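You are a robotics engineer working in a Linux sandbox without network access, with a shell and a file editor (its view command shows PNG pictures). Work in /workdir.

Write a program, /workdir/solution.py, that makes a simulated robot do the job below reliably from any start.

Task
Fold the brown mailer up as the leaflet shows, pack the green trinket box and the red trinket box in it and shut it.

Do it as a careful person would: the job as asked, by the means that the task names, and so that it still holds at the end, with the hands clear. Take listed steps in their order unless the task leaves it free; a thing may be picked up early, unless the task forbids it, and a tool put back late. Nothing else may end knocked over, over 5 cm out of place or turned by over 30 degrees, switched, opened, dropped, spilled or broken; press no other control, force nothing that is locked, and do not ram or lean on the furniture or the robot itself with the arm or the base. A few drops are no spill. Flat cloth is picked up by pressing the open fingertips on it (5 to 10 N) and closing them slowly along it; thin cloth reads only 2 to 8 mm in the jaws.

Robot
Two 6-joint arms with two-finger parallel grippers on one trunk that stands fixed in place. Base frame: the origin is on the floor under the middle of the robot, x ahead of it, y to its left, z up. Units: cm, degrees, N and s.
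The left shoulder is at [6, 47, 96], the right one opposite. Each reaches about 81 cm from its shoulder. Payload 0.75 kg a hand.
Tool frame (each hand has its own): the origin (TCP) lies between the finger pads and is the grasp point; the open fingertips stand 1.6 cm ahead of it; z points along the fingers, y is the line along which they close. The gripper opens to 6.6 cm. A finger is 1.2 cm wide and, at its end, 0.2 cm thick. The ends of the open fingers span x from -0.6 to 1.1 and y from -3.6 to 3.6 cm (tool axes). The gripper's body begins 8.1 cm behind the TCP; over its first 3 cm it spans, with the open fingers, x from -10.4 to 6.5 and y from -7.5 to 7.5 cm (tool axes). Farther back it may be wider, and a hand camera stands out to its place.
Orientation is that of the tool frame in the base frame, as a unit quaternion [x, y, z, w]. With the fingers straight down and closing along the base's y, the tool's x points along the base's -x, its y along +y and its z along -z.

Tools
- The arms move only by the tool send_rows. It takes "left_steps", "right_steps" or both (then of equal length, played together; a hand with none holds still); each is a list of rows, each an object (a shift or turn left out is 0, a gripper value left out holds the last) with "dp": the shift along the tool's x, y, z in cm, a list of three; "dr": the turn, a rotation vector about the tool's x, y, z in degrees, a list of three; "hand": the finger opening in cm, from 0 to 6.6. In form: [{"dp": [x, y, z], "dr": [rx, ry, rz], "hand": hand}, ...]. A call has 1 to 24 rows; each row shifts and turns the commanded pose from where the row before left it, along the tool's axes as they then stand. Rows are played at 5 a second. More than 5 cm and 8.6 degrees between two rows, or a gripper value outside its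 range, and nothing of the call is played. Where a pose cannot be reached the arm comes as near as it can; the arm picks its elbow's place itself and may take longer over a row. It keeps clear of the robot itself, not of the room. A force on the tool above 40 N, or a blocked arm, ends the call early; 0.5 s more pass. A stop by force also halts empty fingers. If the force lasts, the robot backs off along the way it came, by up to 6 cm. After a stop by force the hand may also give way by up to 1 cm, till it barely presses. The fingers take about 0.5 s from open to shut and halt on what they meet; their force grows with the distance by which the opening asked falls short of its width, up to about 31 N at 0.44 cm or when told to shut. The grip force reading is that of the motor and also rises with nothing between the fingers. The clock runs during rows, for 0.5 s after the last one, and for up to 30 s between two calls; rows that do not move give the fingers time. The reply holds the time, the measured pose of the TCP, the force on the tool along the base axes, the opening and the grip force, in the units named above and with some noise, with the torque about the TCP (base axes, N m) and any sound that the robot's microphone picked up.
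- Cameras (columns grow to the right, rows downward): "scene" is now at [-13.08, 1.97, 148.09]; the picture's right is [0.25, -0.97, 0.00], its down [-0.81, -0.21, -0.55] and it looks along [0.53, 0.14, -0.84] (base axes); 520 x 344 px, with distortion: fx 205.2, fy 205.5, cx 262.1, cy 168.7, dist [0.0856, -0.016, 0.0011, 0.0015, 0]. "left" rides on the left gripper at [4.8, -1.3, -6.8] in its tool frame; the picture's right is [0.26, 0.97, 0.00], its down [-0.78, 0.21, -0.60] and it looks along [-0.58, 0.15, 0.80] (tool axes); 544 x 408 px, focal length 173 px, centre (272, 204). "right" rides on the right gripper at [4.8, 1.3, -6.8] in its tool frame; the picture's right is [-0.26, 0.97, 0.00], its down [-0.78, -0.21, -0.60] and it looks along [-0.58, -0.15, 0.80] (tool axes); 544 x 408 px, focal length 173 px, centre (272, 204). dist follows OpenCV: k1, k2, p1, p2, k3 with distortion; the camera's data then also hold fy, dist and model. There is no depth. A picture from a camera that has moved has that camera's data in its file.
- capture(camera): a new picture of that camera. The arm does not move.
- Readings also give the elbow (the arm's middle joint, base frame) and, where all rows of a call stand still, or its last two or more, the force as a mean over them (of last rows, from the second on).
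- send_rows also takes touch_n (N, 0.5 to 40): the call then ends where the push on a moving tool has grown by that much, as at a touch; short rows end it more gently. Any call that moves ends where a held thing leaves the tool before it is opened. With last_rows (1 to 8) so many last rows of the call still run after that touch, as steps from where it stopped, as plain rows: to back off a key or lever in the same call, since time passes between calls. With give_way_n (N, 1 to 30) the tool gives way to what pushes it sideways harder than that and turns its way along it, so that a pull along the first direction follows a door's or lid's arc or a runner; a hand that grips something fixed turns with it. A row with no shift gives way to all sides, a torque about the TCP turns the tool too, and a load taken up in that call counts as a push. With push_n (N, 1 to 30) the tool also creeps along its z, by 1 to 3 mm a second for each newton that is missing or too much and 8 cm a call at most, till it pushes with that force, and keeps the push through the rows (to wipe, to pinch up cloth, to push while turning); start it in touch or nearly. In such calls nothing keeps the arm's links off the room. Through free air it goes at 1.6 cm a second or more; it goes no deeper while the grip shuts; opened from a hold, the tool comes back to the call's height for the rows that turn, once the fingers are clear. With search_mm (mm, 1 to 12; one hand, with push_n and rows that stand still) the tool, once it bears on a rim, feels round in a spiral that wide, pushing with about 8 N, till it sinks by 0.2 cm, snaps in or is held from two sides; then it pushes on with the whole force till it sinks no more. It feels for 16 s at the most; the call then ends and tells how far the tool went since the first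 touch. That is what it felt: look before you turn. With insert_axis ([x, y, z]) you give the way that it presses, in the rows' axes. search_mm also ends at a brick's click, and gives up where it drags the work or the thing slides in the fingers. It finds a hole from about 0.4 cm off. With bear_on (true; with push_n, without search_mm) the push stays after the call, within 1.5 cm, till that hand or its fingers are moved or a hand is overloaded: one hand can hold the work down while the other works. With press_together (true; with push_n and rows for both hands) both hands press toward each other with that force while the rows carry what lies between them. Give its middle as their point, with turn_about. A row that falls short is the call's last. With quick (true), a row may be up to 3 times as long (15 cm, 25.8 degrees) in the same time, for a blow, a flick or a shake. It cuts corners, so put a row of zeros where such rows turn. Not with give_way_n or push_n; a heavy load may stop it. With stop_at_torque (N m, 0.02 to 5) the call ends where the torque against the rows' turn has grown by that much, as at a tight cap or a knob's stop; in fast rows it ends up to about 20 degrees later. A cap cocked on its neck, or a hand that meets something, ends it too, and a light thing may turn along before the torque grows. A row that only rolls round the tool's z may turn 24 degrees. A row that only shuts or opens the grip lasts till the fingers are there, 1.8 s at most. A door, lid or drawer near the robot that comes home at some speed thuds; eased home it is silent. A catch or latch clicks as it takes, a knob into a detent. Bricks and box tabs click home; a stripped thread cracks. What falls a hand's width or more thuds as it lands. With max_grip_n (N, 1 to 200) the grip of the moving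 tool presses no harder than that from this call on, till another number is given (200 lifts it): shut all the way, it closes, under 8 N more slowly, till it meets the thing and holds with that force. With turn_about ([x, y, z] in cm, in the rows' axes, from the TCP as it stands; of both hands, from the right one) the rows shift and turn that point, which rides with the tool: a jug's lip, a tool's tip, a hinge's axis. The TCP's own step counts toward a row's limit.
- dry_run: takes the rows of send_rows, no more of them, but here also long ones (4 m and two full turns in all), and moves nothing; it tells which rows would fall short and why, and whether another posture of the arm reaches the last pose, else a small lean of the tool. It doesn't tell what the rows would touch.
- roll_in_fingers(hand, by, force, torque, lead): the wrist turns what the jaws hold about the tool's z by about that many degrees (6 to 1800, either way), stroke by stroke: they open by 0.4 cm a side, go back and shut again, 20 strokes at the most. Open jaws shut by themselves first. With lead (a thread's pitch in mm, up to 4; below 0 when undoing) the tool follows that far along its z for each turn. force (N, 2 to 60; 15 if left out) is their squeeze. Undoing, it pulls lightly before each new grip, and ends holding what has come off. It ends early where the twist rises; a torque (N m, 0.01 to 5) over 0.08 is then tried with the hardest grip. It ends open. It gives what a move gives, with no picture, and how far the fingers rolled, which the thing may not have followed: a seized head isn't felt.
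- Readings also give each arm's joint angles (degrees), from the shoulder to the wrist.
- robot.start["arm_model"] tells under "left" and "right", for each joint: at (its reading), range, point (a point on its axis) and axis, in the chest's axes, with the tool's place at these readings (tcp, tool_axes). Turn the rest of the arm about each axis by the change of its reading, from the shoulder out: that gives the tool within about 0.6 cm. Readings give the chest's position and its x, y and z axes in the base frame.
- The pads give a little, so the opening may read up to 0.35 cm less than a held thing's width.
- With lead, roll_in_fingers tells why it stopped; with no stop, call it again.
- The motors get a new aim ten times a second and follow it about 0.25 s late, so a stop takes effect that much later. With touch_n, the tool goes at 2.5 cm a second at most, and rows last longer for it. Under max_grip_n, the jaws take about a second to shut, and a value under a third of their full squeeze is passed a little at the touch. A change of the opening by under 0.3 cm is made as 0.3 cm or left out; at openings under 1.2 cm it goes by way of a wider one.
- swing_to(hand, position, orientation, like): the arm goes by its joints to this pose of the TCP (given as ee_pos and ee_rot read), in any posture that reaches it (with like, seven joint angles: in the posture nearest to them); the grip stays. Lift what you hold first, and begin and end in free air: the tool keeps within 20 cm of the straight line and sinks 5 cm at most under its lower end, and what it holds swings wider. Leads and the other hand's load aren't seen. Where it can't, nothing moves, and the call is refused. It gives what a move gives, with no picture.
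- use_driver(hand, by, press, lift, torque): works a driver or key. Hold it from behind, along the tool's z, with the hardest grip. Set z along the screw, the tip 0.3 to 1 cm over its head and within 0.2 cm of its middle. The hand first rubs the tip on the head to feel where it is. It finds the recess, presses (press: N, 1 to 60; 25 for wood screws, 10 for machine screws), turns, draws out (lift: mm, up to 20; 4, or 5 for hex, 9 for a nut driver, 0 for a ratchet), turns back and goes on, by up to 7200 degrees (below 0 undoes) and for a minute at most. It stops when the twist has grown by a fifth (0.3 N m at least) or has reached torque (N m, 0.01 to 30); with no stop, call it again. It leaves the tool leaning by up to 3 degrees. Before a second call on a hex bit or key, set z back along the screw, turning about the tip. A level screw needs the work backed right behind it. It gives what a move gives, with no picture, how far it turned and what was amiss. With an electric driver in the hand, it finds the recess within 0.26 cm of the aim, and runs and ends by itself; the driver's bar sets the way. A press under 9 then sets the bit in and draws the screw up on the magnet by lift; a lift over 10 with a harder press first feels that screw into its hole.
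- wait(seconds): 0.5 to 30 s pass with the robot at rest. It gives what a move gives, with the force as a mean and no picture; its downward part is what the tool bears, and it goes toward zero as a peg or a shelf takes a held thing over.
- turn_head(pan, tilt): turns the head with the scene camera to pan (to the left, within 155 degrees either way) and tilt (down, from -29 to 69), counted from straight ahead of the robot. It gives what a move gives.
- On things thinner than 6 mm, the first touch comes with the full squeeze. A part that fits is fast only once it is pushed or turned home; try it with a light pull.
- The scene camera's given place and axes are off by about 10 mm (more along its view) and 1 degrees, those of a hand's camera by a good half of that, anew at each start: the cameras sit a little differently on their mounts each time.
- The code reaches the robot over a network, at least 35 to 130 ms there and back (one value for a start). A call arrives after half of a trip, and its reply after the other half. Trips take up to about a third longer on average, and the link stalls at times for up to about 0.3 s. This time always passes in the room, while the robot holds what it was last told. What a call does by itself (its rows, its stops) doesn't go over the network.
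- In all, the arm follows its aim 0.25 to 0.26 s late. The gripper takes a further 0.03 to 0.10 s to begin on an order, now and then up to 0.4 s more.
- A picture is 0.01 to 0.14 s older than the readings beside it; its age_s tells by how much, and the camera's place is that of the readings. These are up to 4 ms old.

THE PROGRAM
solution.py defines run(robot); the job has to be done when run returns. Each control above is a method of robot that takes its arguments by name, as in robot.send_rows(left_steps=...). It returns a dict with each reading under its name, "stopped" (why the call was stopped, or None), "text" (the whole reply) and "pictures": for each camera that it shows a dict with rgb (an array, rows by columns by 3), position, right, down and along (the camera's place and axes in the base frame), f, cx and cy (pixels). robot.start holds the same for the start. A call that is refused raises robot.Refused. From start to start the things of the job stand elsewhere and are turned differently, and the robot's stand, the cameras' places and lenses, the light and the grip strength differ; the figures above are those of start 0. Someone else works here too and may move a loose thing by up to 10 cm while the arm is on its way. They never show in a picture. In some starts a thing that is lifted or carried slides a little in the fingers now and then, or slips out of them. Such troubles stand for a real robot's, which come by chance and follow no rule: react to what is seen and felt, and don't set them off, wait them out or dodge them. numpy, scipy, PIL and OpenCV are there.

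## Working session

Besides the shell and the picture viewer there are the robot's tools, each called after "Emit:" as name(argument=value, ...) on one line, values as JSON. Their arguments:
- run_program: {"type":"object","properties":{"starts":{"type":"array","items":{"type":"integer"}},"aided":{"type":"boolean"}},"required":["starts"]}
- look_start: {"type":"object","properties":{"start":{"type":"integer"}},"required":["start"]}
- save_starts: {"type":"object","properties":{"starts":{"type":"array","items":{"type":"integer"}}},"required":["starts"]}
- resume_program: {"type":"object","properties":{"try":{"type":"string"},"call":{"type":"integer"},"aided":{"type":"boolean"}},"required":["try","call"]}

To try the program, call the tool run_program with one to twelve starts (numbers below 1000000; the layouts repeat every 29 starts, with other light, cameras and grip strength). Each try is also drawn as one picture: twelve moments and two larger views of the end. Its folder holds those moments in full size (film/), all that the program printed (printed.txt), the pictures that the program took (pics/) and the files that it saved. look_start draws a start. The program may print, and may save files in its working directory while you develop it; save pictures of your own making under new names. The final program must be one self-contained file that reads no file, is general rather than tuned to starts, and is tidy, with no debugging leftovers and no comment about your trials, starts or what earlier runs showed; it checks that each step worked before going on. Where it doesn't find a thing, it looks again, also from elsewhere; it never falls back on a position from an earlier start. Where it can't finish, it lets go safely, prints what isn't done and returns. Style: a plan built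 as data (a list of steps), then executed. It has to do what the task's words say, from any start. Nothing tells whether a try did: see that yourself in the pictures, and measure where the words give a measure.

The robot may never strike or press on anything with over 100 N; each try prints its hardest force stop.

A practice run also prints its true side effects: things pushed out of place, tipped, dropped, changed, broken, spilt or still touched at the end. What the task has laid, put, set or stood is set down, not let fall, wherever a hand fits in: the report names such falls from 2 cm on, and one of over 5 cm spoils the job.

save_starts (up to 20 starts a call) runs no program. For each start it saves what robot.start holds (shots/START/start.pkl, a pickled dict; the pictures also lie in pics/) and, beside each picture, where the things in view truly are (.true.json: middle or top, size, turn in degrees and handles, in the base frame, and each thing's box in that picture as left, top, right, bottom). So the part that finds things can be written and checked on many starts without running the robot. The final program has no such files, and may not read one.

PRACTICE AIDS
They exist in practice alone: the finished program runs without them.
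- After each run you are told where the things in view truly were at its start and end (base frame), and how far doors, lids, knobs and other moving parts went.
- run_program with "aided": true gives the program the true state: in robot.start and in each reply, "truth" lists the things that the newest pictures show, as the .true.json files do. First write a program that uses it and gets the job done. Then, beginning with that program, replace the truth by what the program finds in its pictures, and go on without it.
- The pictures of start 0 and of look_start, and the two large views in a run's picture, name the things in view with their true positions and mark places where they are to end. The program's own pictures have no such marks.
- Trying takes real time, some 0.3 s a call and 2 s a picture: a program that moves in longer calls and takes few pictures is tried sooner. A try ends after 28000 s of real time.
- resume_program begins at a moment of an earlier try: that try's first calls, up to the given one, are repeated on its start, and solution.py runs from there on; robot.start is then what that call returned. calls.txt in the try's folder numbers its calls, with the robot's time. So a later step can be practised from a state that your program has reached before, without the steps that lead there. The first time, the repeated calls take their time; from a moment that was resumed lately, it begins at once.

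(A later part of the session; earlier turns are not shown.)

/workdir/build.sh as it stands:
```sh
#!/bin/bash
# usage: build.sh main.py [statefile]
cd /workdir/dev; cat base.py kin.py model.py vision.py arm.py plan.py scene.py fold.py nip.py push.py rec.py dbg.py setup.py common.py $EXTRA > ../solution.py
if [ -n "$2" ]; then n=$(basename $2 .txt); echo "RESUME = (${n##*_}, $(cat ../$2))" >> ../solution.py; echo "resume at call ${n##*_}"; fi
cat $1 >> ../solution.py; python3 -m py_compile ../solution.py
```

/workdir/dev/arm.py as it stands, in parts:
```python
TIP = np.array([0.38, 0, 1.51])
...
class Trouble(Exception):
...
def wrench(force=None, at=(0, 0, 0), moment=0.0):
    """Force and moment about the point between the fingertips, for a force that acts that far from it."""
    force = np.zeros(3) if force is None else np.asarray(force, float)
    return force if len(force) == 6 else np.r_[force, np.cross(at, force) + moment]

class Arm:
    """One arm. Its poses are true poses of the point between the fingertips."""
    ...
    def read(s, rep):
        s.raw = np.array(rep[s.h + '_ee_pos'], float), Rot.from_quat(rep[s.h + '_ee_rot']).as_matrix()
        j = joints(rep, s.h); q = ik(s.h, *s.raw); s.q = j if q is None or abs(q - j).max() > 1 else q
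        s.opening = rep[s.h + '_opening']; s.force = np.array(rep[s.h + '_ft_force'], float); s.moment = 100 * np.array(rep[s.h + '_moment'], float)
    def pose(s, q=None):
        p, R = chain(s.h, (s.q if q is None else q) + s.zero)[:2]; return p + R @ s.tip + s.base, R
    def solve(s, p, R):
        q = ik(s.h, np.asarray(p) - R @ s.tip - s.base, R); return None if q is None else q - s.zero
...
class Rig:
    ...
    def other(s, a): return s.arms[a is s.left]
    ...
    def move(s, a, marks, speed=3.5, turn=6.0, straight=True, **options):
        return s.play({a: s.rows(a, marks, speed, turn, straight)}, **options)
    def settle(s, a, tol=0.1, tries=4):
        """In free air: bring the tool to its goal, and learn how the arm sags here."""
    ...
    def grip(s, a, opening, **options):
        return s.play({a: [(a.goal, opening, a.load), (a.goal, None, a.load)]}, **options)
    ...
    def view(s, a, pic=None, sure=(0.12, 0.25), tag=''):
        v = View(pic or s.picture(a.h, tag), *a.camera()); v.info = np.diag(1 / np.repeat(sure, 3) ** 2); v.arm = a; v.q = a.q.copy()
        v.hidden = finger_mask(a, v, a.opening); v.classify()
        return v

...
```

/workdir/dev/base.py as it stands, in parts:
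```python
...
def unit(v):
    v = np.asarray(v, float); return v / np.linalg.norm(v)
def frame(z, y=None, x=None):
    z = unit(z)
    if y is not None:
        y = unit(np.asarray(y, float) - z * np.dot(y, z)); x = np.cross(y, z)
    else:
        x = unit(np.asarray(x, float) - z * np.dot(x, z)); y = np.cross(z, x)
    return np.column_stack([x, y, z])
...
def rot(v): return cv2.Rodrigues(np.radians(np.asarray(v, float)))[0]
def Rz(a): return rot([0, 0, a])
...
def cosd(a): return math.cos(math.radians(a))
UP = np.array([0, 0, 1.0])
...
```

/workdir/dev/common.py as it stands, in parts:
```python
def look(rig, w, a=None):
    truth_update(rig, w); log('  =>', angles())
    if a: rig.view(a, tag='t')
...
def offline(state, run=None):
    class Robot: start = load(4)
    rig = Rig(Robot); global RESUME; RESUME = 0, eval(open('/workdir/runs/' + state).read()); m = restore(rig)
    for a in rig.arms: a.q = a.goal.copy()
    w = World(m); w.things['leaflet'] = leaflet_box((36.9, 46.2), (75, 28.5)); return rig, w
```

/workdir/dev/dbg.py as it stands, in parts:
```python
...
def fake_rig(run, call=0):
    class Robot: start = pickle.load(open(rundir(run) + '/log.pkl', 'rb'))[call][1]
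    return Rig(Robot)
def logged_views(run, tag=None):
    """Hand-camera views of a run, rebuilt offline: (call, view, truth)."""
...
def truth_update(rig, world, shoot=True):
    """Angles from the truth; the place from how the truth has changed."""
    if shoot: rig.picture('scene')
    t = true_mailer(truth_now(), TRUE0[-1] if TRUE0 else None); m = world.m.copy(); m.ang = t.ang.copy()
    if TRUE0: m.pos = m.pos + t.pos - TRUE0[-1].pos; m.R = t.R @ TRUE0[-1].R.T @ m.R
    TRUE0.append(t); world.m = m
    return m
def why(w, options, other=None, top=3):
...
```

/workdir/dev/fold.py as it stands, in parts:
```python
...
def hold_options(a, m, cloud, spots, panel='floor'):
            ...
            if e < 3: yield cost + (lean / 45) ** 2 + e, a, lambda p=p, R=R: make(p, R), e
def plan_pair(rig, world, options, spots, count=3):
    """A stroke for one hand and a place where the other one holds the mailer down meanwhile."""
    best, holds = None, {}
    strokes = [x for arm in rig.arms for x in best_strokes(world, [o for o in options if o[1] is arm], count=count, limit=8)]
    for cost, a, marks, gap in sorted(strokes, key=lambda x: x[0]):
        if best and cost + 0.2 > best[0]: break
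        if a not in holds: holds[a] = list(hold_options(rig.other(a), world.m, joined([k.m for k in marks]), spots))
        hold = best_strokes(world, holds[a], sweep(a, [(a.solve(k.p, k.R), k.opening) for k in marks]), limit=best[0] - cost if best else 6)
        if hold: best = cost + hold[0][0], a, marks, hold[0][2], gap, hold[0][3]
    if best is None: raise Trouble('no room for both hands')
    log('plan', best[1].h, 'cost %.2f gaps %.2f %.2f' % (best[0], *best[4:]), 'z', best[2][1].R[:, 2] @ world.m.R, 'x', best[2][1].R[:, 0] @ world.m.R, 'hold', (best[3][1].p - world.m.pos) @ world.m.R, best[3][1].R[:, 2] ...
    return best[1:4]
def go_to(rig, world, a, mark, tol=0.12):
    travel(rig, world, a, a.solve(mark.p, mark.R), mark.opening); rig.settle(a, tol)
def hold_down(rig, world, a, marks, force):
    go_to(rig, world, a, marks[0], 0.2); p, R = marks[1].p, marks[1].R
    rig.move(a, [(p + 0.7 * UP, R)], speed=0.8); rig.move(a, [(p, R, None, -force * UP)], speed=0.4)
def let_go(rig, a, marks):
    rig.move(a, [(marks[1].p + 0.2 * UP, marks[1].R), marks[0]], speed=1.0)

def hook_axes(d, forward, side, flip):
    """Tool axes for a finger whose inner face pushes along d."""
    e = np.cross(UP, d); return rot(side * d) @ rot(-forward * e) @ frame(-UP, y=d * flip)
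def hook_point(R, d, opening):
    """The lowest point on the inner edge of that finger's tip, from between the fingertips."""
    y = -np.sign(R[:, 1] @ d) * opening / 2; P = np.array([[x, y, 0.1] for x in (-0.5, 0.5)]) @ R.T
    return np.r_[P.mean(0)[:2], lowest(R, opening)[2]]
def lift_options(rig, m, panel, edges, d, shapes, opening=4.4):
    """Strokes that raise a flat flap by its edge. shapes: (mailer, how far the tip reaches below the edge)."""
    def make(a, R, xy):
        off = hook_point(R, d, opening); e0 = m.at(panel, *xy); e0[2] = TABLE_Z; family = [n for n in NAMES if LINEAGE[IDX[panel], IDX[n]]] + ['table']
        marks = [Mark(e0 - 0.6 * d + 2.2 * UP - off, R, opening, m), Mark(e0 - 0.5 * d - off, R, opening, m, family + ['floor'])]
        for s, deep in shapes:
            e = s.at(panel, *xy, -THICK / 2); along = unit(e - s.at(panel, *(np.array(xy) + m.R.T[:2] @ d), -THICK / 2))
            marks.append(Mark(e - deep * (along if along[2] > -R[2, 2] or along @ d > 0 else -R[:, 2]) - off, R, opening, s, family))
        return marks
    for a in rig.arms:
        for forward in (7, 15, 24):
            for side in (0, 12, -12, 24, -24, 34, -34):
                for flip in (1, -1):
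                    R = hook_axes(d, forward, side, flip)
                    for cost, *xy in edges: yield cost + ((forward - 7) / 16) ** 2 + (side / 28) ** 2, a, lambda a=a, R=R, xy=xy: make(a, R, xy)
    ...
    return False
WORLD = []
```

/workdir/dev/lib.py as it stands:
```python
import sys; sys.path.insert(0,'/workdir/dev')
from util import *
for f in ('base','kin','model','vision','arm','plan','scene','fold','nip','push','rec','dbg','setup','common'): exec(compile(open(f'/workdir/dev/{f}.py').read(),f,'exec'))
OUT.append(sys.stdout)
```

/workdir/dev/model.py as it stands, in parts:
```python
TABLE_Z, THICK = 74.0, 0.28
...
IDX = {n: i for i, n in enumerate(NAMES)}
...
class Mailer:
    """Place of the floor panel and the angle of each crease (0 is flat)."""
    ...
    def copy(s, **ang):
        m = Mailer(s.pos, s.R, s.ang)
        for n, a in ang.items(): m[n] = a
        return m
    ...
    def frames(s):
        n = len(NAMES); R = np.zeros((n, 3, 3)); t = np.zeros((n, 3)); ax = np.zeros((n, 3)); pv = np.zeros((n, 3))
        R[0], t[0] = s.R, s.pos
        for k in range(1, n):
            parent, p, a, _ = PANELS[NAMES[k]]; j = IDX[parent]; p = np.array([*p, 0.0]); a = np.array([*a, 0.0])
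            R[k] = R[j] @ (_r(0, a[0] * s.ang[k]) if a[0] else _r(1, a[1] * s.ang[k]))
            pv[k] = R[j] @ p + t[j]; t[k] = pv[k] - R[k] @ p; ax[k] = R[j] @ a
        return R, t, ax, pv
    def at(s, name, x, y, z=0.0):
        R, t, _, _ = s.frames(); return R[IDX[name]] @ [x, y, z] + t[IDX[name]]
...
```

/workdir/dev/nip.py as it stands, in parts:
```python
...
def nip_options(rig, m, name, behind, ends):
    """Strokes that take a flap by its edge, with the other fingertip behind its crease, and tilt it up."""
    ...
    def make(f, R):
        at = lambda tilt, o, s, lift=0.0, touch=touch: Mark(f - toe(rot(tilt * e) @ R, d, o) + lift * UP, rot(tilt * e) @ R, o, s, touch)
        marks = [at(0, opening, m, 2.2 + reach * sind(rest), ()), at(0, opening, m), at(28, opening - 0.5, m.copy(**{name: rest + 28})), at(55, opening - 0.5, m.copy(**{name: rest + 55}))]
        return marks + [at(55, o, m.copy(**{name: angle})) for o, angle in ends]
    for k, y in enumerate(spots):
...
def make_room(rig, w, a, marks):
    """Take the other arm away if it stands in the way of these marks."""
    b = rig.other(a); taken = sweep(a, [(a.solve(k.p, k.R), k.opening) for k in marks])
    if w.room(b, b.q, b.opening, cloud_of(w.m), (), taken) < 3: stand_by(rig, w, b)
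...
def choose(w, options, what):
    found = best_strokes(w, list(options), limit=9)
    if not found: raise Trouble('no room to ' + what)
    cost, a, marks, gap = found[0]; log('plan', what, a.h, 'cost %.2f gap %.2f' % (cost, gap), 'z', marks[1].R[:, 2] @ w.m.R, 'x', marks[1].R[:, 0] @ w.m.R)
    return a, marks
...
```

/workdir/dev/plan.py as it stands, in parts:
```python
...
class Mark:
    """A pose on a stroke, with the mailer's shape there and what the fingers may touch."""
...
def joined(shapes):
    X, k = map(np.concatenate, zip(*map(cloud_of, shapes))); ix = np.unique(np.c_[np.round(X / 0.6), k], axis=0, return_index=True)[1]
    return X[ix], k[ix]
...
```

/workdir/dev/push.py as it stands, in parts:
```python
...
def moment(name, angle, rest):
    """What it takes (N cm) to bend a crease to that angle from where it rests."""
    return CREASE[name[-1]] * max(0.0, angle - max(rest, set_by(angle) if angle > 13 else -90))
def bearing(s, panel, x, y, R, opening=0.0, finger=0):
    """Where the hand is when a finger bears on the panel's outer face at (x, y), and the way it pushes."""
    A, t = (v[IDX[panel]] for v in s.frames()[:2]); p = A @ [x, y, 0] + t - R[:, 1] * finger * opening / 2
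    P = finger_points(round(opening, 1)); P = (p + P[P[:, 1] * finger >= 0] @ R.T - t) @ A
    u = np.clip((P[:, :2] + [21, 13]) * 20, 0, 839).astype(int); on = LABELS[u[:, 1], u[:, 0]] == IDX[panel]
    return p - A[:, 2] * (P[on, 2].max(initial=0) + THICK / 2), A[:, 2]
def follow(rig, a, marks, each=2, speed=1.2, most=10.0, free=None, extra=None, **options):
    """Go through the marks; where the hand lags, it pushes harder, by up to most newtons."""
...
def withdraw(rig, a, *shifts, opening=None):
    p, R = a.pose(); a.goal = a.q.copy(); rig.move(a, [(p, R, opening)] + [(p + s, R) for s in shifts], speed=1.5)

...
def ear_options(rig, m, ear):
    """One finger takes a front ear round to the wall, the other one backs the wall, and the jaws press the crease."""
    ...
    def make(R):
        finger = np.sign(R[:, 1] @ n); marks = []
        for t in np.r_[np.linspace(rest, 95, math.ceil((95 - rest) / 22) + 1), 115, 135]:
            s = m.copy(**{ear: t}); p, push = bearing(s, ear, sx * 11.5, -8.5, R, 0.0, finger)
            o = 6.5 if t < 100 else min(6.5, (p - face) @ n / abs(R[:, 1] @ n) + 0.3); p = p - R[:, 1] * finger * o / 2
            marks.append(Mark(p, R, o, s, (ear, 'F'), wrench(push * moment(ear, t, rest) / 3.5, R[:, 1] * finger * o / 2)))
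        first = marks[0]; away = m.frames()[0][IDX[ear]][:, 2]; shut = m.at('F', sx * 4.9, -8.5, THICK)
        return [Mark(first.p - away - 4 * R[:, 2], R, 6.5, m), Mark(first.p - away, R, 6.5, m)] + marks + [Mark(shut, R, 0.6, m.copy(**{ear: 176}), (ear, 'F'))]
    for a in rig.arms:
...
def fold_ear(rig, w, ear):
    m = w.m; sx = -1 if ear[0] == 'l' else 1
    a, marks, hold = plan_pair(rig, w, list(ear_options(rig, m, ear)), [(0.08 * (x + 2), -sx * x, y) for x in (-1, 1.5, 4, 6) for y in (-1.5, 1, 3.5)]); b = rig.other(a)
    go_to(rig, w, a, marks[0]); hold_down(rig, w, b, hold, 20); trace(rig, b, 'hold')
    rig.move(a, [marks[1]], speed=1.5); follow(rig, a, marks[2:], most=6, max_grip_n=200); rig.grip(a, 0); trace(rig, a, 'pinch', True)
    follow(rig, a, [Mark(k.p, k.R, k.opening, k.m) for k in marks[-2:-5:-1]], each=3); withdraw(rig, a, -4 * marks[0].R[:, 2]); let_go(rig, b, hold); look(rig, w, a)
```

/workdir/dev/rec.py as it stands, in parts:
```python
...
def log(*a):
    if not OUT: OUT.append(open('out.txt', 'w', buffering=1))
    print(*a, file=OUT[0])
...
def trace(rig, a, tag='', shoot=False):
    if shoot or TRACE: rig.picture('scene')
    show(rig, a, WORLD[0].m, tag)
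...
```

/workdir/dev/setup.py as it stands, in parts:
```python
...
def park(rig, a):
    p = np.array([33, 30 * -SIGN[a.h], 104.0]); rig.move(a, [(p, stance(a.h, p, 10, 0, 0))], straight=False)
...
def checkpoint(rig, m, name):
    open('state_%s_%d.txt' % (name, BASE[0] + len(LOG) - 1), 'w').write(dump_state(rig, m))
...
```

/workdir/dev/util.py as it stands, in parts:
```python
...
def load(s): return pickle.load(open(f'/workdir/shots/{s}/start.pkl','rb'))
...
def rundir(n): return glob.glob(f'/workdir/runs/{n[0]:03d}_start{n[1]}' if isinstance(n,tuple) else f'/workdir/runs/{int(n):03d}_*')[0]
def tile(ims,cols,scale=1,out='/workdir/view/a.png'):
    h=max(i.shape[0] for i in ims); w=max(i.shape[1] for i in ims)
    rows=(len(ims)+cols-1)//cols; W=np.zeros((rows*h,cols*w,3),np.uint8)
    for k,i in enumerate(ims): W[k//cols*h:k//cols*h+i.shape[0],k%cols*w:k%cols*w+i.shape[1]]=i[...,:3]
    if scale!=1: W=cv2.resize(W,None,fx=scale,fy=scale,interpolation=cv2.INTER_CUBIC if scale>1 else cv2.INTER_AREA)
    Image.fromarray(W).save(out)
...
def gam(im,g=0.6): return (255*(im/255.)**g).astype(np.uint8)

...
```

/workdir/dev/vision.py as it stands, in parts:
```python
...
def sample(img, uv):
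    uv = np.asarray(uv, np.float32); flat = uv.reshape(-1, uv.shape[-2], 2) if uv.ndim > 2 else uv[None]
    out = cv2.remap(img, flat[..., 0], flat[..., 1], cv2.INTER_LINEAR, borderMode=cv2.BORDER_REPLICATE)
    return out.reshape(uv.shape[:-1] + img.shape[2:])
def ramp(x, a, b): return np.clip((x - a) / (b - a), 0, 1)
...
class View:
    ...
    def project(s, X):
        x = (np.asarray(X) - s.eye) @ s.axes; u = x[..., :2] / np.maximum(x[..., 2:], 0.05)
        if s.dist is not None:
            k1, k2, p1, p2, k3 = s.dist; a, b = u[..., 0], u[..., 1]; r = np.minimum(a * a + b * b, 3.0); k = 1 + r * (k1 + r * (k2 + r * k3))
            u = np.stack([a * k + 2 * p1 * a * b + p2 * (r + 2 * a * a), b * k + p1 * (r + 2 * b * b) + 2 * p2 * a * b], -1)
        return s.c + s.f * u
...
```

```bash
cd /workdir/dev; python3 - <<'EOF'
s=open('fold.py').read()
s=s[:s.index('def lift_options')]+'WORLD = []\n'
s=s.replace('''def plan_pair(rig, world, options, spots, count=3):''','''def floor_holds(m, spots): return lambda b, marks: list(hold_options(b, m, joined([k.m for k in marks]), spots))
def plan_pair(rig, world, options, holders, what='', count=4):''')
s=s.replace("holds[a] = list(hold_options(rig.other(a), world.m, joined([k.m for k in marks]), spots))","holds[a] = holders(rig.other(a), marks)")
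s=s.replace("best, holds = None, {}","best, holds, options = None, {}, list(options)")
s=s.replace("raise Trouble('no room for both hands')","raise Trouble('no room for both hands to ' + what)").replace("log('plan', best[1].h,","log('plan', what, best[1].h,")
s=s.replace("'hold', (best[3][1].p - world.m.pos) @ world.m.R, best[3][1].R[:, 2] @ world.m.R)","'hold', (best[3][-1].p - world.m.pos) @ world.m.R, best[3][-1].R[:, 2] @ world.m.R)")
open('fold.py','w').write(s)
s=open('push.py').read()
s=s.replace("o = 6.5 if t < 100 else min(6.5, (p - face) @ n / abs(R[:, 1] @ n) + 0.3); p","o = np.clip((p - face) @ n + (2.0 if t < 100 else 0.3), 0.5, 6.5); p")
s=s.replace("Mark(first.p - away - 4 * R[:, 2], R, 6.5, m), Mark(first.p - away, R, 6.5, m)]","Mark(first.p - away - 4 * R[:, 2], R, first.opening, m), Mark(first.p - away, R, first.opening, m)]")
s=s.replace("plan_pair(rig, w, list(ear_options(rig, m, ear)), [(0.08 * (x + 2), -sx * x, y) for x in (-1, 1.5, 4, 6) for y in (-1.5, 1, 3.5)])","plan_pair(rig, w, ear_options(rig, m, ear), floor_holds(m, [(0.08 * (x + 2), -sx * x, y) for x in (-1, 1.5, 4, 6) for y in (-1.5, 1, 3.5)]), 'fold ' + ear)")
open('push.py','w').write(s)
s=open('nip.py').read()
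s=s.replace("at(55, opening - 0.5, m.copy(**{name: rest + 55}))]","at(52, opening - 0.5, m.copy(**{name: rest + 52}))]").replace("[at(55, o,","[at(52, o,")
open('nip.py','w').write(s)
EOF
cat > wall.py <<'EOF'

def curled(m, side, outer, rolled): return m.copy(**{side + 'o': outer, side + 't': rolled / 2, side + 'i': rolled / 2})
def side_force(m, s, side, point):
    """The force at a point of the inner wall that holds the side flap in the shape s."""
    _, _, axes, pivots = s.frames(); names = [side + n for n in 'oti']; arms = np.array([np.cross(axes[IDX[n]], point - pivots[IDX[n]]) for n in names])
    need = np.array([moment(n, s[n], m[n]) for n in names]); return np.linalg.solve(arms.T @ arms + 1.0 * np.eye(3), arms.T @ need)
def raise_options(rig, m, side):
    """A fingertip takes the flat side flap by its edge and stands it up."""
    sx = -1 if side == 'l' else 1; d = -sx * m.R[:, 0]; inner = side + 'i'; touch = (side + 'o', side + 't', inner, 'table'); opening = 3.0
    def make(R, y):
        off = hook_point(R, d, opening); finger = -np.sign(R[:, 1] @ d); edge = m.at(inner, sx * 19.57, y, -THICK / 2)
        marks = [Mark(edge - 0.6 * d + 2.2 * UP - off, R, opening, m), Mark(edge - 0.55 * d - off, R, opening, m, touch)]
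        for outer, rolled, radius in ((1, 2, 0), (4, 6, 0), (9, 12, 0), (16, 21, 0), (25, 30, 0), (35, 37, 4.7), (46, 44, 4.0), (58, 50, 3.3), (70, 56, 3.0), (82, 62, 3.0)):
            s = curled(m, side, max(outer, m[side + 'o']), max(rolled, m[inner] * 2)); A = s.frames()[0][IDX[inner]]
            p = bearing(s, inner, sx * (14.3 + radius), y, R, opening, finger)[0] if radius else s.at(inner, sx * 19.57, y, -THICK / 2) - off
            squeeze = -sx * A[:, 0] * 4.5 * ramp(outer, 40, 10); marks.append(Mark(p, R, opening, s, touch, wrench(side_force(m, s, side, p + off) + squeeze, off)))
        return marks
    for a in rig.arms:
        for lean in (0, 12, -12, 24, -24):
            for flip in (1, -1): yield (lean / 20) ** 2, a, lambda R=hook_axes(d, 7, lean, flip): make(R, 0.0)
def raise_side(rig, w, side):
    m = w.m; sx = -1 if side == 'l' else 1; d = -sx * m.R[:, 0]
    a, marks, hold = plan_pair(rig, w, raise_options(rig, m, side), floor_holds(m, [(0.1 * (x + 3), -sx * x, y) for x in (-3, -1, 1, 3) for y in (-1.5, 0, 1.5)]), 'raise ' + side); b = rig.other(a)
    go_to(rig, w, a, marks[0]); hold_down(rig, w, b, hold, 18); trace(rig, b, 'hold'); k = marks[1]
    rig.move(a, [(k.p + 0.6 * UP, k.R)], speed=1.0); rig.settle(a); rig.move(a, [(k.p, k.R, None, -3 * UP)], speed=0.3); trace(rig, a, 'land')
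    lift = (a.pose()[0] - k.p) @ UP; rig.move(a, [(k.p + lift * UP, k.R), (k.p + lift * UP + 0.5 * d, k.R, None, 1.0 * d), (k.p + lift * UP + 0.55 * d, k.R, None, 4.5 * d)], speed=0.2); trace(rig, a, 'slide')
    for k in marks[2:7]: k.p = k.p + lift * UP
    follow(rig, a, marks[2:7], each=5, speed=0.5); follow(rig, a, marks[7:], each=2, most=5)
    rig.move(a, [(k.p, k.R) for k in marks[-2:-6:-1]], speed=1.5); withdraw(rig, a, -2.5 * d, -2.5 * d + 5 * UP); let_go(rig, b, hold); look(rig, w, a)

def back_options(a, m, ear, leans=(0,)):
    """The jaws take a back ear as a handle, swing the back wall up by it and press the ear down on the floor."""
    sx = -1 if ear[0] == 'l' else 1; rest = m['B']; angles = np.linspace(rest, 92, math.ceil((92 - rest) / 13) + 1); touch = (ear, 'floor', ear[0] + 'o', ear[0] + 'fe', 'table')
    def make(first, last, out, flip):
        marks = []
        for t in angles:
            s = m.copy(B=t, **{ear: 90}); p = s.at(ear, sx * 12.3, 7.3); _, y, z = (p - s.at('B', 0, 5.65)) @ m.R; need = moment('B', t, rest)
            lean = last + (first - last) * (92 - t) / 92; R = m.R @ rot([0, sx * out * ramp(t, 40, 92), 0]) @ rot([lean, 0, 0]) @ frame(-UP, y=[flip, 0, 0])
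            push = np.clip((need + 18 * y) / z, 0, 8); down = 18 if push or t > 91 else need / -y
            marks.append(Mark(p, R, 0.3, s, touch, m.R @ [0, -push, -down]))
        k = marks[0]; at = m.at(ear, sx * 12.3, 7.3)
        return [Mark(at - 3.5 * k.R[:, 2], k.R, 3.5, m), Mark(at, k.R, 3.5, m, touch)] + marks
    for first in (-30, -15):
        for last in (20, 30, 40):
            for out in leans:
                for flip in (1, -1): yield ((last - 20) / 30) ** 2 + 0.01 * (first + 30) + (out / 20) ** 2, a, lambda x=(first, last, out, flip): make(*x)
def take_back(rig, w, a, marks):
    go_to(rig, w, a, marks[0]); rig.move(a, [marks[1]], speed=1.2); rig.settle(a); rig.grip(a, 0, max_grip_n=200); trace(rig, a, 'grip', True)
    for k in marks[2:]: k.opening = None
    follow(rig, a, marks[2:], most=6)
def leave_back(rig, w, a, marks):
    back = [k for k in marks[2:] if k.m['B'] > 42][::-1]; rig.move(a, [(k.p, k.R, None, k.load * ramp(k.m['B'], 45, 100)) for k in back[1:]], speed=1.2)
    withdraw(rig, a, opening=3.0); rig.grip(a, 3.0); withdraw(rig, a, -4 * a.pose()[1][:, 2])
def raise_back(rig, w):
    a, marks = choose(w, [o for a in rig.arms for ear in ('lbe', 'rbe') for o in back_options(a, w.m, ear)], 'raise B'); make_room(rig, w, a, marks)
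    take_back(rig, w, a, marks); leave_back(rig, w, a, marks); look(rig, w, a)

def roll_options(rig, m, side):
    """One fingertip rolls the inner wall over the ears while the other finger backs the outer wall."""
    sx = -1 if side == 'l' else 1; d = -sx * m.R[:, 0]; inner = side + 'i'; touch = (side + 'o', side + 't', inner); o0, u0 = m[side + 'o'], m[side + 't'] + m[inner]
    def make(forward, y, flip):
        marks = []
        for outer, rolled, lean in ((o0, u0, 25), (0.6 * o0 + 28, 0.6 * u0 + 22, 25), (70, 55, 25), (80, 70, 24), (86, 86, 22), (88, 102, 20), (89, 118, 17), (90, 135, 13), (90, 152, 8), (90, 168, 3), (90, 180, 0)):
            s = curled(m, side, outer, max(rolled, u0)); R = m.R @ rot([0, sx * lean, 0]) @ rot([forward, 0, 0]) @ frame(-UP, y=[flip, 0, 0]); finger = np.sign(R[:, 1] @ d)
            p = bearing(s, inner, sx * 17.9, y, R, 0.0, finger)[0]; back = s.at(side + 'o', sx * 12.5, 0, -THICK / 2)
            o = 5.5 if rolled < 80 else min(6.5, ((p - back) @ d + 0.6 * ramp(rolled, 135, 80)) / cosd(lean)); off = R[:, 1] * finger * o / 2
            marks.append(Mark(p - off, R, o, s, touch, wrench(side_force(m, s, side, p) * ramp(rolled, 180, 135) + -6 * UP * ramp(rolled, 135, 180) * 0, off)))
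        k = marks[0]; away = m.frames()[0][IDX[inner]][:, 2] * [1, 1, 0] + 0.3 * d
        return [Mark(k.p - away - 3.5 * k.R[:, 2], k.R, k.opening, m), Mark(k.p - away, k.R, k.opening, m)] + marks
    for a in rig.arms:
        for forward in (0, 10, 20, 30):
            for y in (0.0, -1.2):
                for flip in (1, -1): yield (forward / 25) ** 2 - 0.1 * y, a, lambda x=(forward, y, flip): make(*x)
def plan_roll(rig, w, side):
    m = w.m; far = 'l' if side == 'r' else 'r'; sx = -1 if side == 'l' else 1
    if m['B'] > 75: return plan_pair(rig, w, roll_options(rig, m, side), floor_holds(m, [(0.1 * (6 - x), -sx * x, y) for x in (2, 4, 5.5) for y in (-2.5, -1, 1)]), 'roll ' + side)
    up = m.copy(B=92, **{far + 'be': 90})
    return plan_pair(rig, w, roll_options(rig, up, side), lambda b, marks: list(back_options(b, m, far + 'be', (0, 12, 24))), 'roll ' + side)
def roll_side(rig, w, side):
    a, marks, hold = plan_roll(rig, w, side); b = rig.other(a); by_ear = len(hold) > 2; make_room(rig, w, b, hold)
    if by_ear: take_back(rig, w, b, hold); truth_update(rig, w)
    else: hold_down(rig, w, b, hold, 18)
    trace(rig, b, 'hold'); go_to(rig, w, a, marks[0]); rig.move(a, [marks[1]], speed=1.5); checkpoint(rig, w.m, 'held')
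    follow(rig, a, marks[2:], each=1, most=8, max_grip_n=200); rig.grip(a, 0); trace(rig, a, 'pinch', True); rig.view(a, tag='t'); log(rig.last['text'][-300:])
    withdraw(rig, a, opening=3.0); rig.grip(a, 3.0); trace(rig, a, 'open', True); withdraw(rig, a, -6.5 * a.pose()[1][:, 2]); checkpoint(rig, w.m, 'rolled')
    if by_ear: withdraw(rig, b, opening=2.5); rig.grip(b, 2.5); withdraw(rig, b, -6 * b.pose()[1][:, 2])
    else: let_go(rig, b, hold)
    look(rig, w, a)
EOF
sed -i "s/'push','rec'/'push','wall','rec'/" lib.py; sed -i "s/push.py rec.py/push.py wall.py rec.py/" ../build.sh
cat > /tmp/a.py <<'EOF'
exec(open('/workdir/dev/lib.py').read())
rig,w=offline('019_start4/state_F_165.txt'); m0=w.m; print(m0)
def attempt(f,*a):
    try: f(*a); return True
    except Trouble as e: print(e)
for pos,yaw in [((33,13),-60),((34,8),-80)]:
    m=w.m=Mailer([*pos,74.14],Rz(yaw),m0.ang); print(pos,yaw)
    for name in ('lbe','rbe'): attempt(choose,w,nip_options(rig,m.copy(**{name:28}),name,1.2,[(2.5,125),(.3,150)]),name)
    m=w.m=m.copy(lbe=85,rbe=85); op=lambda:[o for a in rig.arms for ear in ('lbe', 'rbe') for o in back_options(a, w.m, ear)]
    attempt(choose,w,op(),'B') or why(w,op())
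    m=w.m=m.copy(B=46)
    for ear in ('lfe','rfe'):
        sx = -1 if ear[0] == 'l' else 1
        attempt(plan_pair,rig, w, ear_options(rig, w.m, ear), floor_holds(m,[(0.08 * (x + 2), -sx * x, y) for x in (-1, 1.5, 4, 6) for y in (-1.5, 1, 3.5)]),ear) or why(w,ear_options(rig,m,ear))
    m=w.m=m.copy(lfe=93,rfe=93)
    for side,sx in (('l',-1),('r',1)):
        w.m=m
        attempt(plan_pair,rig, w, raise_options(rig, m, side), floor_holds(m, [(0.1 * (x + 3), -sx * x, y) for x in (-3, -1, 1, 3) for y in (-1.5, 0, 1.5)]), 'raise ' + side) or why(w,raise_options(rig,m,side))
        w.m=curled(m,side,40,21); attempt(plan_roll,rig,w,side) or (why(w,roll_options(rig,w.m.copy(B=92),side)), why(w,[o for a in rig.arms for o in back_options(a,w.m,('l' if side=='r' else 'r')+'be',(0,12,24))]))
EOF
python3 /tmp/a.py
```

```text
F=87 lfe=-34 rfe=-34 | [38.06 14.44 74.14] -79.4
(33, 13) -60
no room to lbe
no room to rbe
plan B left cost 2.29 gap 0.07 z [-0.   -0.5  -0.87] x [ 0.    0.87 -0.5 ]
no room for both hands to lfe
   5 reachable; {'l0q5': 4, 'l4q5': 1, 'l0q4': 3, 'l4q3': 1, 'r0far': 9, 'r1far': 1, 'r3q1': 1, 'r3far': 1, 'r6q1': 1, 'r5q1': 1}
    left c0.6 s0.0 gap -1.79 mark 1 platform z[-0.4 0.0 -0.9] x[-0.9 -0.0 0.4]
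    left c0.2 s0.0 gap -2.33 mark 1 platform z[-0.2 0.0 -1.0] x[-1.0 -0.0 0.2]
    left c0.0 s0.0 gap -2.83 mark 1 platform z[0.0 0.0 -1.0] x[-1.0 -0.0 0.0]
plan rfe right cost 6.44 gaps 0.37 -0.21 z [-0.21  0.04 -0.98] x [-0.98 -0.01  0.21] hold [-6.   -1.5   0.46] [ 0.41 -0.23 -0.88]
no room for both hands to raise l
   6 reachable; {'l1q4': 4, 'r0far': 10}
    left c1.4 s0.4 gap 0.11 mark 0 platform z[0.1 -0.4 -0.9] x[0.0 0.9 -0.4]
    left c1.4 s0.0 gap -1.17 mark 1 platform z[0.1 -0.4 -0.9] x[-0.0 -0.9 0.4]
    left c0.4 s0.7 gap -1.27 mark 1 platform z[0.1 -0.2 -1.0] x[0.0 1.0 -0.2]
no room for both hands to roll l
   4 reachable; {'l0q4': 7, 'l1q4': 1, 'l3q5': 2, 'l0q5': 2, 'r0far': 16}
    left c0.6 s2.8 gap -3.17 mark 11 platform z[0.4 0.3 -0.9] x[-0.1 0.9 0.3]
    left c0.8 s2.7 gap -3.26 mark 1 platform z[0.4 0.3 -0.9] x[-0.1 0.9 0.3]
    left c1.4 s2.0 gap -4.65 mark 12 platform z[0.4 0.5 -0.8] x[-0.2 0.9 0.5]
   30 reachable; {'l6q1': 6, 'r0far': 30, 'r1q1': 3, 'r1far': 1, 'r2q1': 1, 'r5q4': 1}
    left c0.1 s0.0 gap 0.07 mark 6 body-L z[0.0 0.0 -1.0] x[0.0 1.0 0.0]
    left c0.3 s0.0 gap 0.07 mark 6 body-L z[0.0 0.1 -1.0] x[-0.0 1.0 0.1]
    left c0.5 s0.0 gap 0.07 mark 6 body-rw z[-0.0 -0.0 -1.0] x[0.0 1.0 0.0]
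no room for both hands to raise r
   4 reachable; {'l0far': 10, 'r9far': 1, 'r10far': 1, 'r0far': 3, 'r0q1': 1}
    right c0.4 s0.0 gap 1.54 mark 0 finger-ri z[-0.1 0.2 -1.0] x[-0.0 -1.0 -0.2]
    right c0.4 s0.4 gap 1.54 mark 0 finger-ri z[-0.1 0.2 -1.0] x[0.0 1.0 0.2]
    right c1.4 s0.2 gap 1.44 mark 0 finger-ri z[-0.1 0.4 -0.9] x[-0.0 -0.9 -0.4]
no room for both hands to roll r
   6 reachable; {'l0far': 16, 'r0q5': 6, 'r9q1': 1, 'r11q1': 1, 'r3q5': 1, 'r2q4': 1}
    right c1.4 s1.0 gap -0.58 mark 12 body-F z[-0.4 0.5 -0.8] x[-0.2 -0.9 -0.5]
    right c1.6 s1.2 gap -0.60 mark 12 finger-F z[-0.4 0.5 -0.8] x[-0.2 -0.9 -0.5]
    right c0.8 s0.0 gap -1.34 mark 9 body-L z[-0.4 0.3 -0.9] x[-0.1 -0.9 -0.3]
   28 reachable; {'l5q4': 4, 'l6q5': 2, 'l5q5': 2, 'r0far': 36}
    left c0.1 s0.0 gap -1.44 mark 6 body-lw z[0.0 0.0 -1.0] x[-0.0 -1.0 0.0]
    left c0.3 s0.0 gap -1.44 mark 6 body-lw z[0.0 0.1 -1.0] x[0.0 -1.0 -0.1]
    left c0.5 s0.2 gap -1.69 mark 6 platform z[0.0 0.0 -1.0] x[-0.0 -1.0 0.0]
(34, 8) -80
no room to lbe
no room to rbe
no room to B
   12 reachable; {'l0far': 12, 'r0far': 24}
    left c0.0 s0.1 gap -1.03 mark 10 body-lw z[-0.0 -0.5 -0.9] x[0.0 0.9 -0.5]
    left c0.1 s0.1 gap -1.03 mark 10 body-lw z[0.0 -0.3 -1.0] x[-0.0 1.0 -0.3]
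    left c0.1 s0.0 gap -1.74 mark 10 body-lfe z[-0.0 -0.5 -0.9] x[-0.0 -0.9 0.5]
no room for both hands to lfe
   11 reachable; {'l0q5': 2, 'l0q4': 3, 'r0far': 8, 'r1q1': 1, 'r1far': 1, 'r5q1': 1, 'r4q1': 1}
    left c0.0 s0.5 gap -0.31 mark 1 platform z[-0.0 0.0 -1.0] x[1.0 -0.0 0.0]
    left c0.2 s0.0 gap -0.67 mark 1 platform z[-0.2 0.0 -1.0] x[-1.0 -0.0 0.2]
    left c0.2 s0.6 gap -0.65 mark 1 platform z[-0.2 0.0 -1.0] x[1.0 0.0 -0.2]
plan rfe right cost 6.63 gaps 0.14 -0.12 z [-0.    0.05 -1.  ] x [-1.  0.  0.] hold [-6.   -1.5   0.33] [ 0.66 -0.12 -0.74]
no room for both hands to raise l
   8 reachable; {'l1q4': 2, 'r0far': 10}
    left c0.4 s0.0 gap 1.54 mark 0 finger-li z[0.1 -0.2 -1.0] x[0.0 -1.0 0.2]
    left c0.0 s0.4 gap 1.74 mark 0 finger-li z[0.1 0.0 -1.0] x[0.0 -1.0 -0.0]
    left c0.4 s0.3 gap 1.54 mark 0 finger-li z[0.1 -0.2 -1.0] x[-0.0 1.0 -0.2]
no room for both hands to roll l
   4 reachable; {'l0q5': 4, 'l0q4,q5': 2, 'l1q4': 1, 'l0q4': 4, 'l0q3,q4': 1, 'r0far': 16}
    left c0.0 s0.3 gap -3.73 mark 9 body-lw z[0.4 -0.0 -0.9] x[0.0 -1.0 0.0]
    left c0.1 s0.4 gap -3.73 mark 9 body-lw z[0.4 -0.0 -0.9] x[0.0 -1.0 0.0]
    left c1.6 s2.6 gap -3.80 mark 1 platform z[0.4 0.5 -0.8] x[-0.2 0.9 0.5]
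   54 reachable; {'l5q1': 4, 'l4q1': 1, 'l6q1': 7, 'r6q4': 6}
    left c0.5 s0.0 gap -0.06 mark 6 platform z[-0.0 -0.0 -1.0] x[-0.0 1.0 0.0]
    right c0.5 s0.1 gap -0.06 mark 6 platform z[-0.0 -0.0 -1.0] x[-0.0 1.0 0.0]
    left c0.6 s0.0 gap -0.06 mark 6 platform z[-0.0 0.1 -1.0] x[0.0 1.0 0.1]
no room for both hands to raise r
   8 reachable; {'l0far': 10, 'r10far': 2}
    right c0.0 s0.0 gap 1.74 mark 0 finger-ri z[-0.1 -0.0 -1.0] x[0.0 -1.0 0.0]
    right c0.0 s0.1 gap 1.74 mark 0 finger-ri z[-0.1 -0.0 -1.0] x[-0.0 1.0 -0.0]
    right c0.4 s0.0 gap 1.54 mark 0 finger-ri z[-0.1 0.2 -1.0] x[0.0 -1.0 -0.2]
no room for both hands to roll r
   4 reachable; {'l0far': 16, 'r0q5': 4, 'r0q4,q5': 4, 'r0q4': 4}
    right c0.3 s0.2 gap -3.17 mark 11 body-rw z[-0.4 0.2 -0.9] x[-0.1 -1.0 -0.2]
    right c0.0 s0.0 gap -3.75 mark 9 body-rw z[-0.4 0.0 -0.9] x[0.0 -1.0 0.0]
    right c0.1 s0.0 gap -3.75 mark 9 body-rw z[-0.4 0.0 -0.9] x[0.0 -1.0 0.0]
   26 reachable; {'l5q4': 8, 'l6q5': 2, 'r0far': 36}
    left c0.0 s0.0 gap -1.03 mark 6 body-lw z[-0.0 -0.1 -1.0] x[0.0 1.0 -0.1]
    left c0.1 s0.0 gap -1.03 mark 6 body-lw z[0.0 0.0 -1.0] x[0.0 1.0 0.0]
    left c0.4 s0.0 gap -1.12 mark 6 body-lfe z[0.0 0.1 -1.0] x[-0.0 -1.0 -0.1]
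```

```bash
cd /workdir/dev; cat > e14.py <<'EOF'
def main(rig, w):
    a, b = rig.left, rig.right; P = np.array([36, 8, 88.0])
    C = frame(unit([0.15, 1, -0.02]), y=-UP); R = C @ b.cam_R.T; eye = P + [0, 0, 9] - 21 * C[:, 2]; p = eye - R @ (b.cam_p - TIP)
    for x in rig.arms: park(rig, x)
    rig.move(b, [(p, R, 6.6)], straight=False); rig.settle(b); y0 = np.cross(UP, C[:, 2])
    for spin, o in ((0, 6.6), (0, 0), (90, 0), (180, 3.0)):
        rig.move(a, [(P, Rz(spin - 90) @ frame(-UP, y=C[:, 2] * [1, 1, 0]), o)], straight=False); rig.settle(a); rig.grip(a, o); rig.view(b, tag='h')
EOF
cat > /tmp/a.py <<'EOF'
exec(open('/workdir/dev/lib.py').read())
rig,w=offline('007_start4/state_cal_35.txt'); a,b=rig.arms; P = np.array([36, 8, 88.0])
for sg in (1,-1):
  C = frame(unit([0.15, 1, -0.02]), y=-UP*sg); R = C @ b.cam_R.T; eye = P + [0, 0, 9] - 21 * C[:, 2]; p = eye - R @ (b.cam_p - TIP); print(p,R[:,2],b.solve(p,R))
for spin in (0,90,180): print(a.solve(P, Rz(spin - 90) @ frame(-UP, y=C[:, 2] * [1, 1, 0])))
EOF
python3 /tmp/a.py
```

```text
[33.5  -3.31 98.32] [0.11 0.8  0.59] [ 44.93  43.96 113.45 154.95 106.58  -1.37]
[35.07 -3.59 96.14] [ 0.12  0.78 -0.62] [ 43.85  10.32 108.5   67.76  30.18 -98.34]
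[ 53.83  31.64  75.98  -2.79  69.94 -48.16]
[53.23 31.72 75.82 -2.79 70.01 41.24]
[ 53.17  30.7   77.58  -2.79  69.27 131.19]
```

```bash
cd /workdir/dev; sed -i 's/y=-UP); R = C @ b.cam_R.T; eye = P + \[0, 0, 9\] - 21 \* C\[:, 2\]/y=UP); eye = P + [0, 0, 9.6] - 22 * C[:, 2]; R = frame(unit([0.15, 1, 0.5]), y=UP) @ b.cam_R.T/' e14.py; cd ..; ./build.sh e14.py runs/007_start4/state_cal_35.txt
```

```text
resume at call 35
```

Emit:
resume_program(try="007_start4", call=35, aided=true)

```text
start 4: the program ran to its end; ended at 100 s after 34 calls; force stops 0; side effects: none; picture: runs/021_start4/film.png
truly, at the start (base frame, cm): brown mailer middle [36.8, 13.6, 74.1], turned -76.0 degrees; green trinket box middle [57.3, -11.4, 75.7], turned 76.0 degrees; brown mailer inside top [37.2, 13.7, 74.3], turned -76.0 degrees; red trinket box middle [59.2, -4.3, 75.7], turned 76.0 degrees; brown mailer front wall middle [28.8, 11.6, 74.1], turned to 0.0 degrees (shut 90.0, open 0.0); brown mailer left front ear middle [26.4, 21.8, 74.1], turned to -0.0 degrees (shut 90.0, open 0.0); brown mailer left outer wall middle [34.2, 24.3, 74.1], turned to -0.0 degrees (shut 90.0, open 0.0); brown mailer left wall top middle [33.5, 27.2, 74.1], turned to 0.0 degrees (shut 90.0, open 0.0); brown mailer left inner wall middle [32.8, 30.0, 74.1], turned to 0.0 degrees (shut 90.0, open 0.0); brown mailer back wall middle [44.9, 15.6, 74.1], turned to -0.0 degrees (shut 90.0, open 0.0); brown mailer left back ear middle [42.3, 25.7, 74.1], turned to 0.0 degrees (shut 90.0, open 0.0); brown mailer right front ear middle [31.4, 1.5, 74.1], turned to -0.0 degrees (shut 90.0, open 0.0); brown mailer right outer wall middle [39.5, 2.9, 74.1], turned to -0.0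 degrees (shut 90.0, open 0.0); brown mailer right wall top middle [40.2, 0.0, 74.1], turned to 0.0 degrees (shut 90.0, open 0.0); brown mailer right back ear middle [47.3, 5.4, 74.1], turned to 0.0 degrees (shut 90.0, open 0.0); brown mailer lid middle [52.8, 17.5, 74.1], turned to -0.0 degrees (shut 90.0, open 0.0)
truly, at the end (base frame, cm): brown mailer middle [36.8, 13.6, 74.1], turned -76.0 degrees; green trinket box middle [57.3, -11.4, 75.7], turned 76.0 degrees; brown mailer inside top [37.2, 13.7, 74.3], turned -76.0 degrees; red trinket box middle [59.2, -4.3, 75.7], turned 76.0 degrees; brown mailer right outer wall middle [39.5, 2.9, 74.1], turned to -0.0 degrees (shut 90.0, open 0.0); brown mailer front wall middle [28.8, 11.6, 74.1], turned to 0.0 degrees (shut 90.0, open 0.0); brown mailer right front ear middle [31.4, 1.5, 74.1], turned to -0.0 degrees (shut 90.0, open 0.0); brown mailer right wall top middle [40.2, 0.0, 74.1], turned to 0.0 degrees (shut 90.0, open 0.0); brown mailer back wall middle [44.9, 15.6, 74.1], turned to -0.0 degrees (shut 90.0, open 0.0); brown mailer right back ear middle [47.3, 5.4, 74.1], turned to 0.0 degrees (shut 90.0, open 0.0); brown mailer right inner wall middle [40.9, -2.8, 74.1], turned to 0.0 degrees (shut 90.0, open 0.0); brown mailer left outer wall middle [34.2, 24.3, 74.1], turned to -0.0 degrees (shut 90.0, open 0.0); brown mailer left front ear middle [26.4, 21.8, 74.1], turned to -0.0 degrees (shut 90.0, open 0.0); brown mailer left back ear middle [42.3, 25.7, 74.1], turned to 0.0 degrees (shut 90.0, open 0.0); brown mailer right lid wing middle [55.1, 8.7, 74.1], turned to 0.0 degrees (shut 90.0, open 0.0); brown mailer lid middle [52.8, 17.5, 74.1], turned to -0.0 degrees (shut 90.0, open 0.0)
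truly, parts that move: brown mailer front wall turns from 90 (shut) to 0 (open) degrees: 0 at the start, 0 to 0 on the way, 0 at the end; brown mailer left front ear turns from 90 (shut) to 0 (open) degrees: -0 at the start, -0 to -0 on the way, -0 at the end; brown mailer left outer wall turns from 90 (shut) to 0 (open) degrees: -0 at the start, -0 to -0 on the way, -0 at the end; brown mailer left wall top turns from 90 (shut) to 0 (open) degrees: 0 at the start, 0 to 0 on the way, 0 at the end; brown mailer left inner wall turns from 90 (shut) to 0 (open) degrees: 0 at the start, 0 to 0 on the way, 0 at the end; brown mailer back wall turns from 90 (shut) to 0 (open) degrees: -0 at the start, -0 to -0 on the way, -0 at the end; brown mailer left back ear turns from 90 (shut) to 0 (open) degrees: 0 at the start, 0 to 0 on the way, 0 at the end; brown mailer right front ear turns from 90 (shut) to 0 (open) degrees: -0 at the start, -0 to -0 on the way, -0 at the end
```

```bash
cd /workdir; cat runs/021_start4/out.txt; cat > /tmp/a.py <<'EOF'
exec(open('/workdir/dev/lib.py').read())
L=pickle.load(open(rundir(21)+'/log.pkl','rb')); ims=[]
for i,v,tr in logged_views(21,'h'):
    a=Arm('left'); a.__dict__.update(L[i][2]['left']); p,R=a.pose(); n=unit((p-v.eye)*[1,1,0]); ax=0 if abs(R[:,0]@n)<0.5 else 1; k=20
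    u,s=np.meshgrid(np.arange(-13,13,1/k),np.arange(22,-2,-1/k)); X=p+u[...,None]*R[:,ax]-s[...,None]*R[:,2]
    im=np.ascontiguousarray(gam(sample(v.rgb,v.project(X)),0.5))
    for g in range(-12,13,2): cv2.line(im,((g+13)*k,0),((g+13)*k,6 if g else 500),(255,0,0),1); cv2.putText(im,str(g),((g+13)*k-8,20),0,0.4,(255,0,0))
    for g in range(0,22,2): cv2.line(im,(0,(22-g)*k),(520 if g in (8,10) else 8,(22-g)*k),(255,0,0),1); cv2.putText(im,str(g),(10,(22-g)*k+4),0,0.4,(255,0,0))
    cv2.putText(im,'xy'[ax],(480,460),0,1,(255,0,0)); ims.append(im); print(ax,(v.eye-p)@R)
tile(ims,2)
EOF
python3 /tmp/a.py
```

```text
1 [-22.     0.15 -10.28]
1 [-22.14   0.04 -10.43]
0 [ -0.36 -22.04 -10.53]
1 [ 22.14  -0.31 -10.59]cat: runs/021_start4/out.txt: No such file or directory
```

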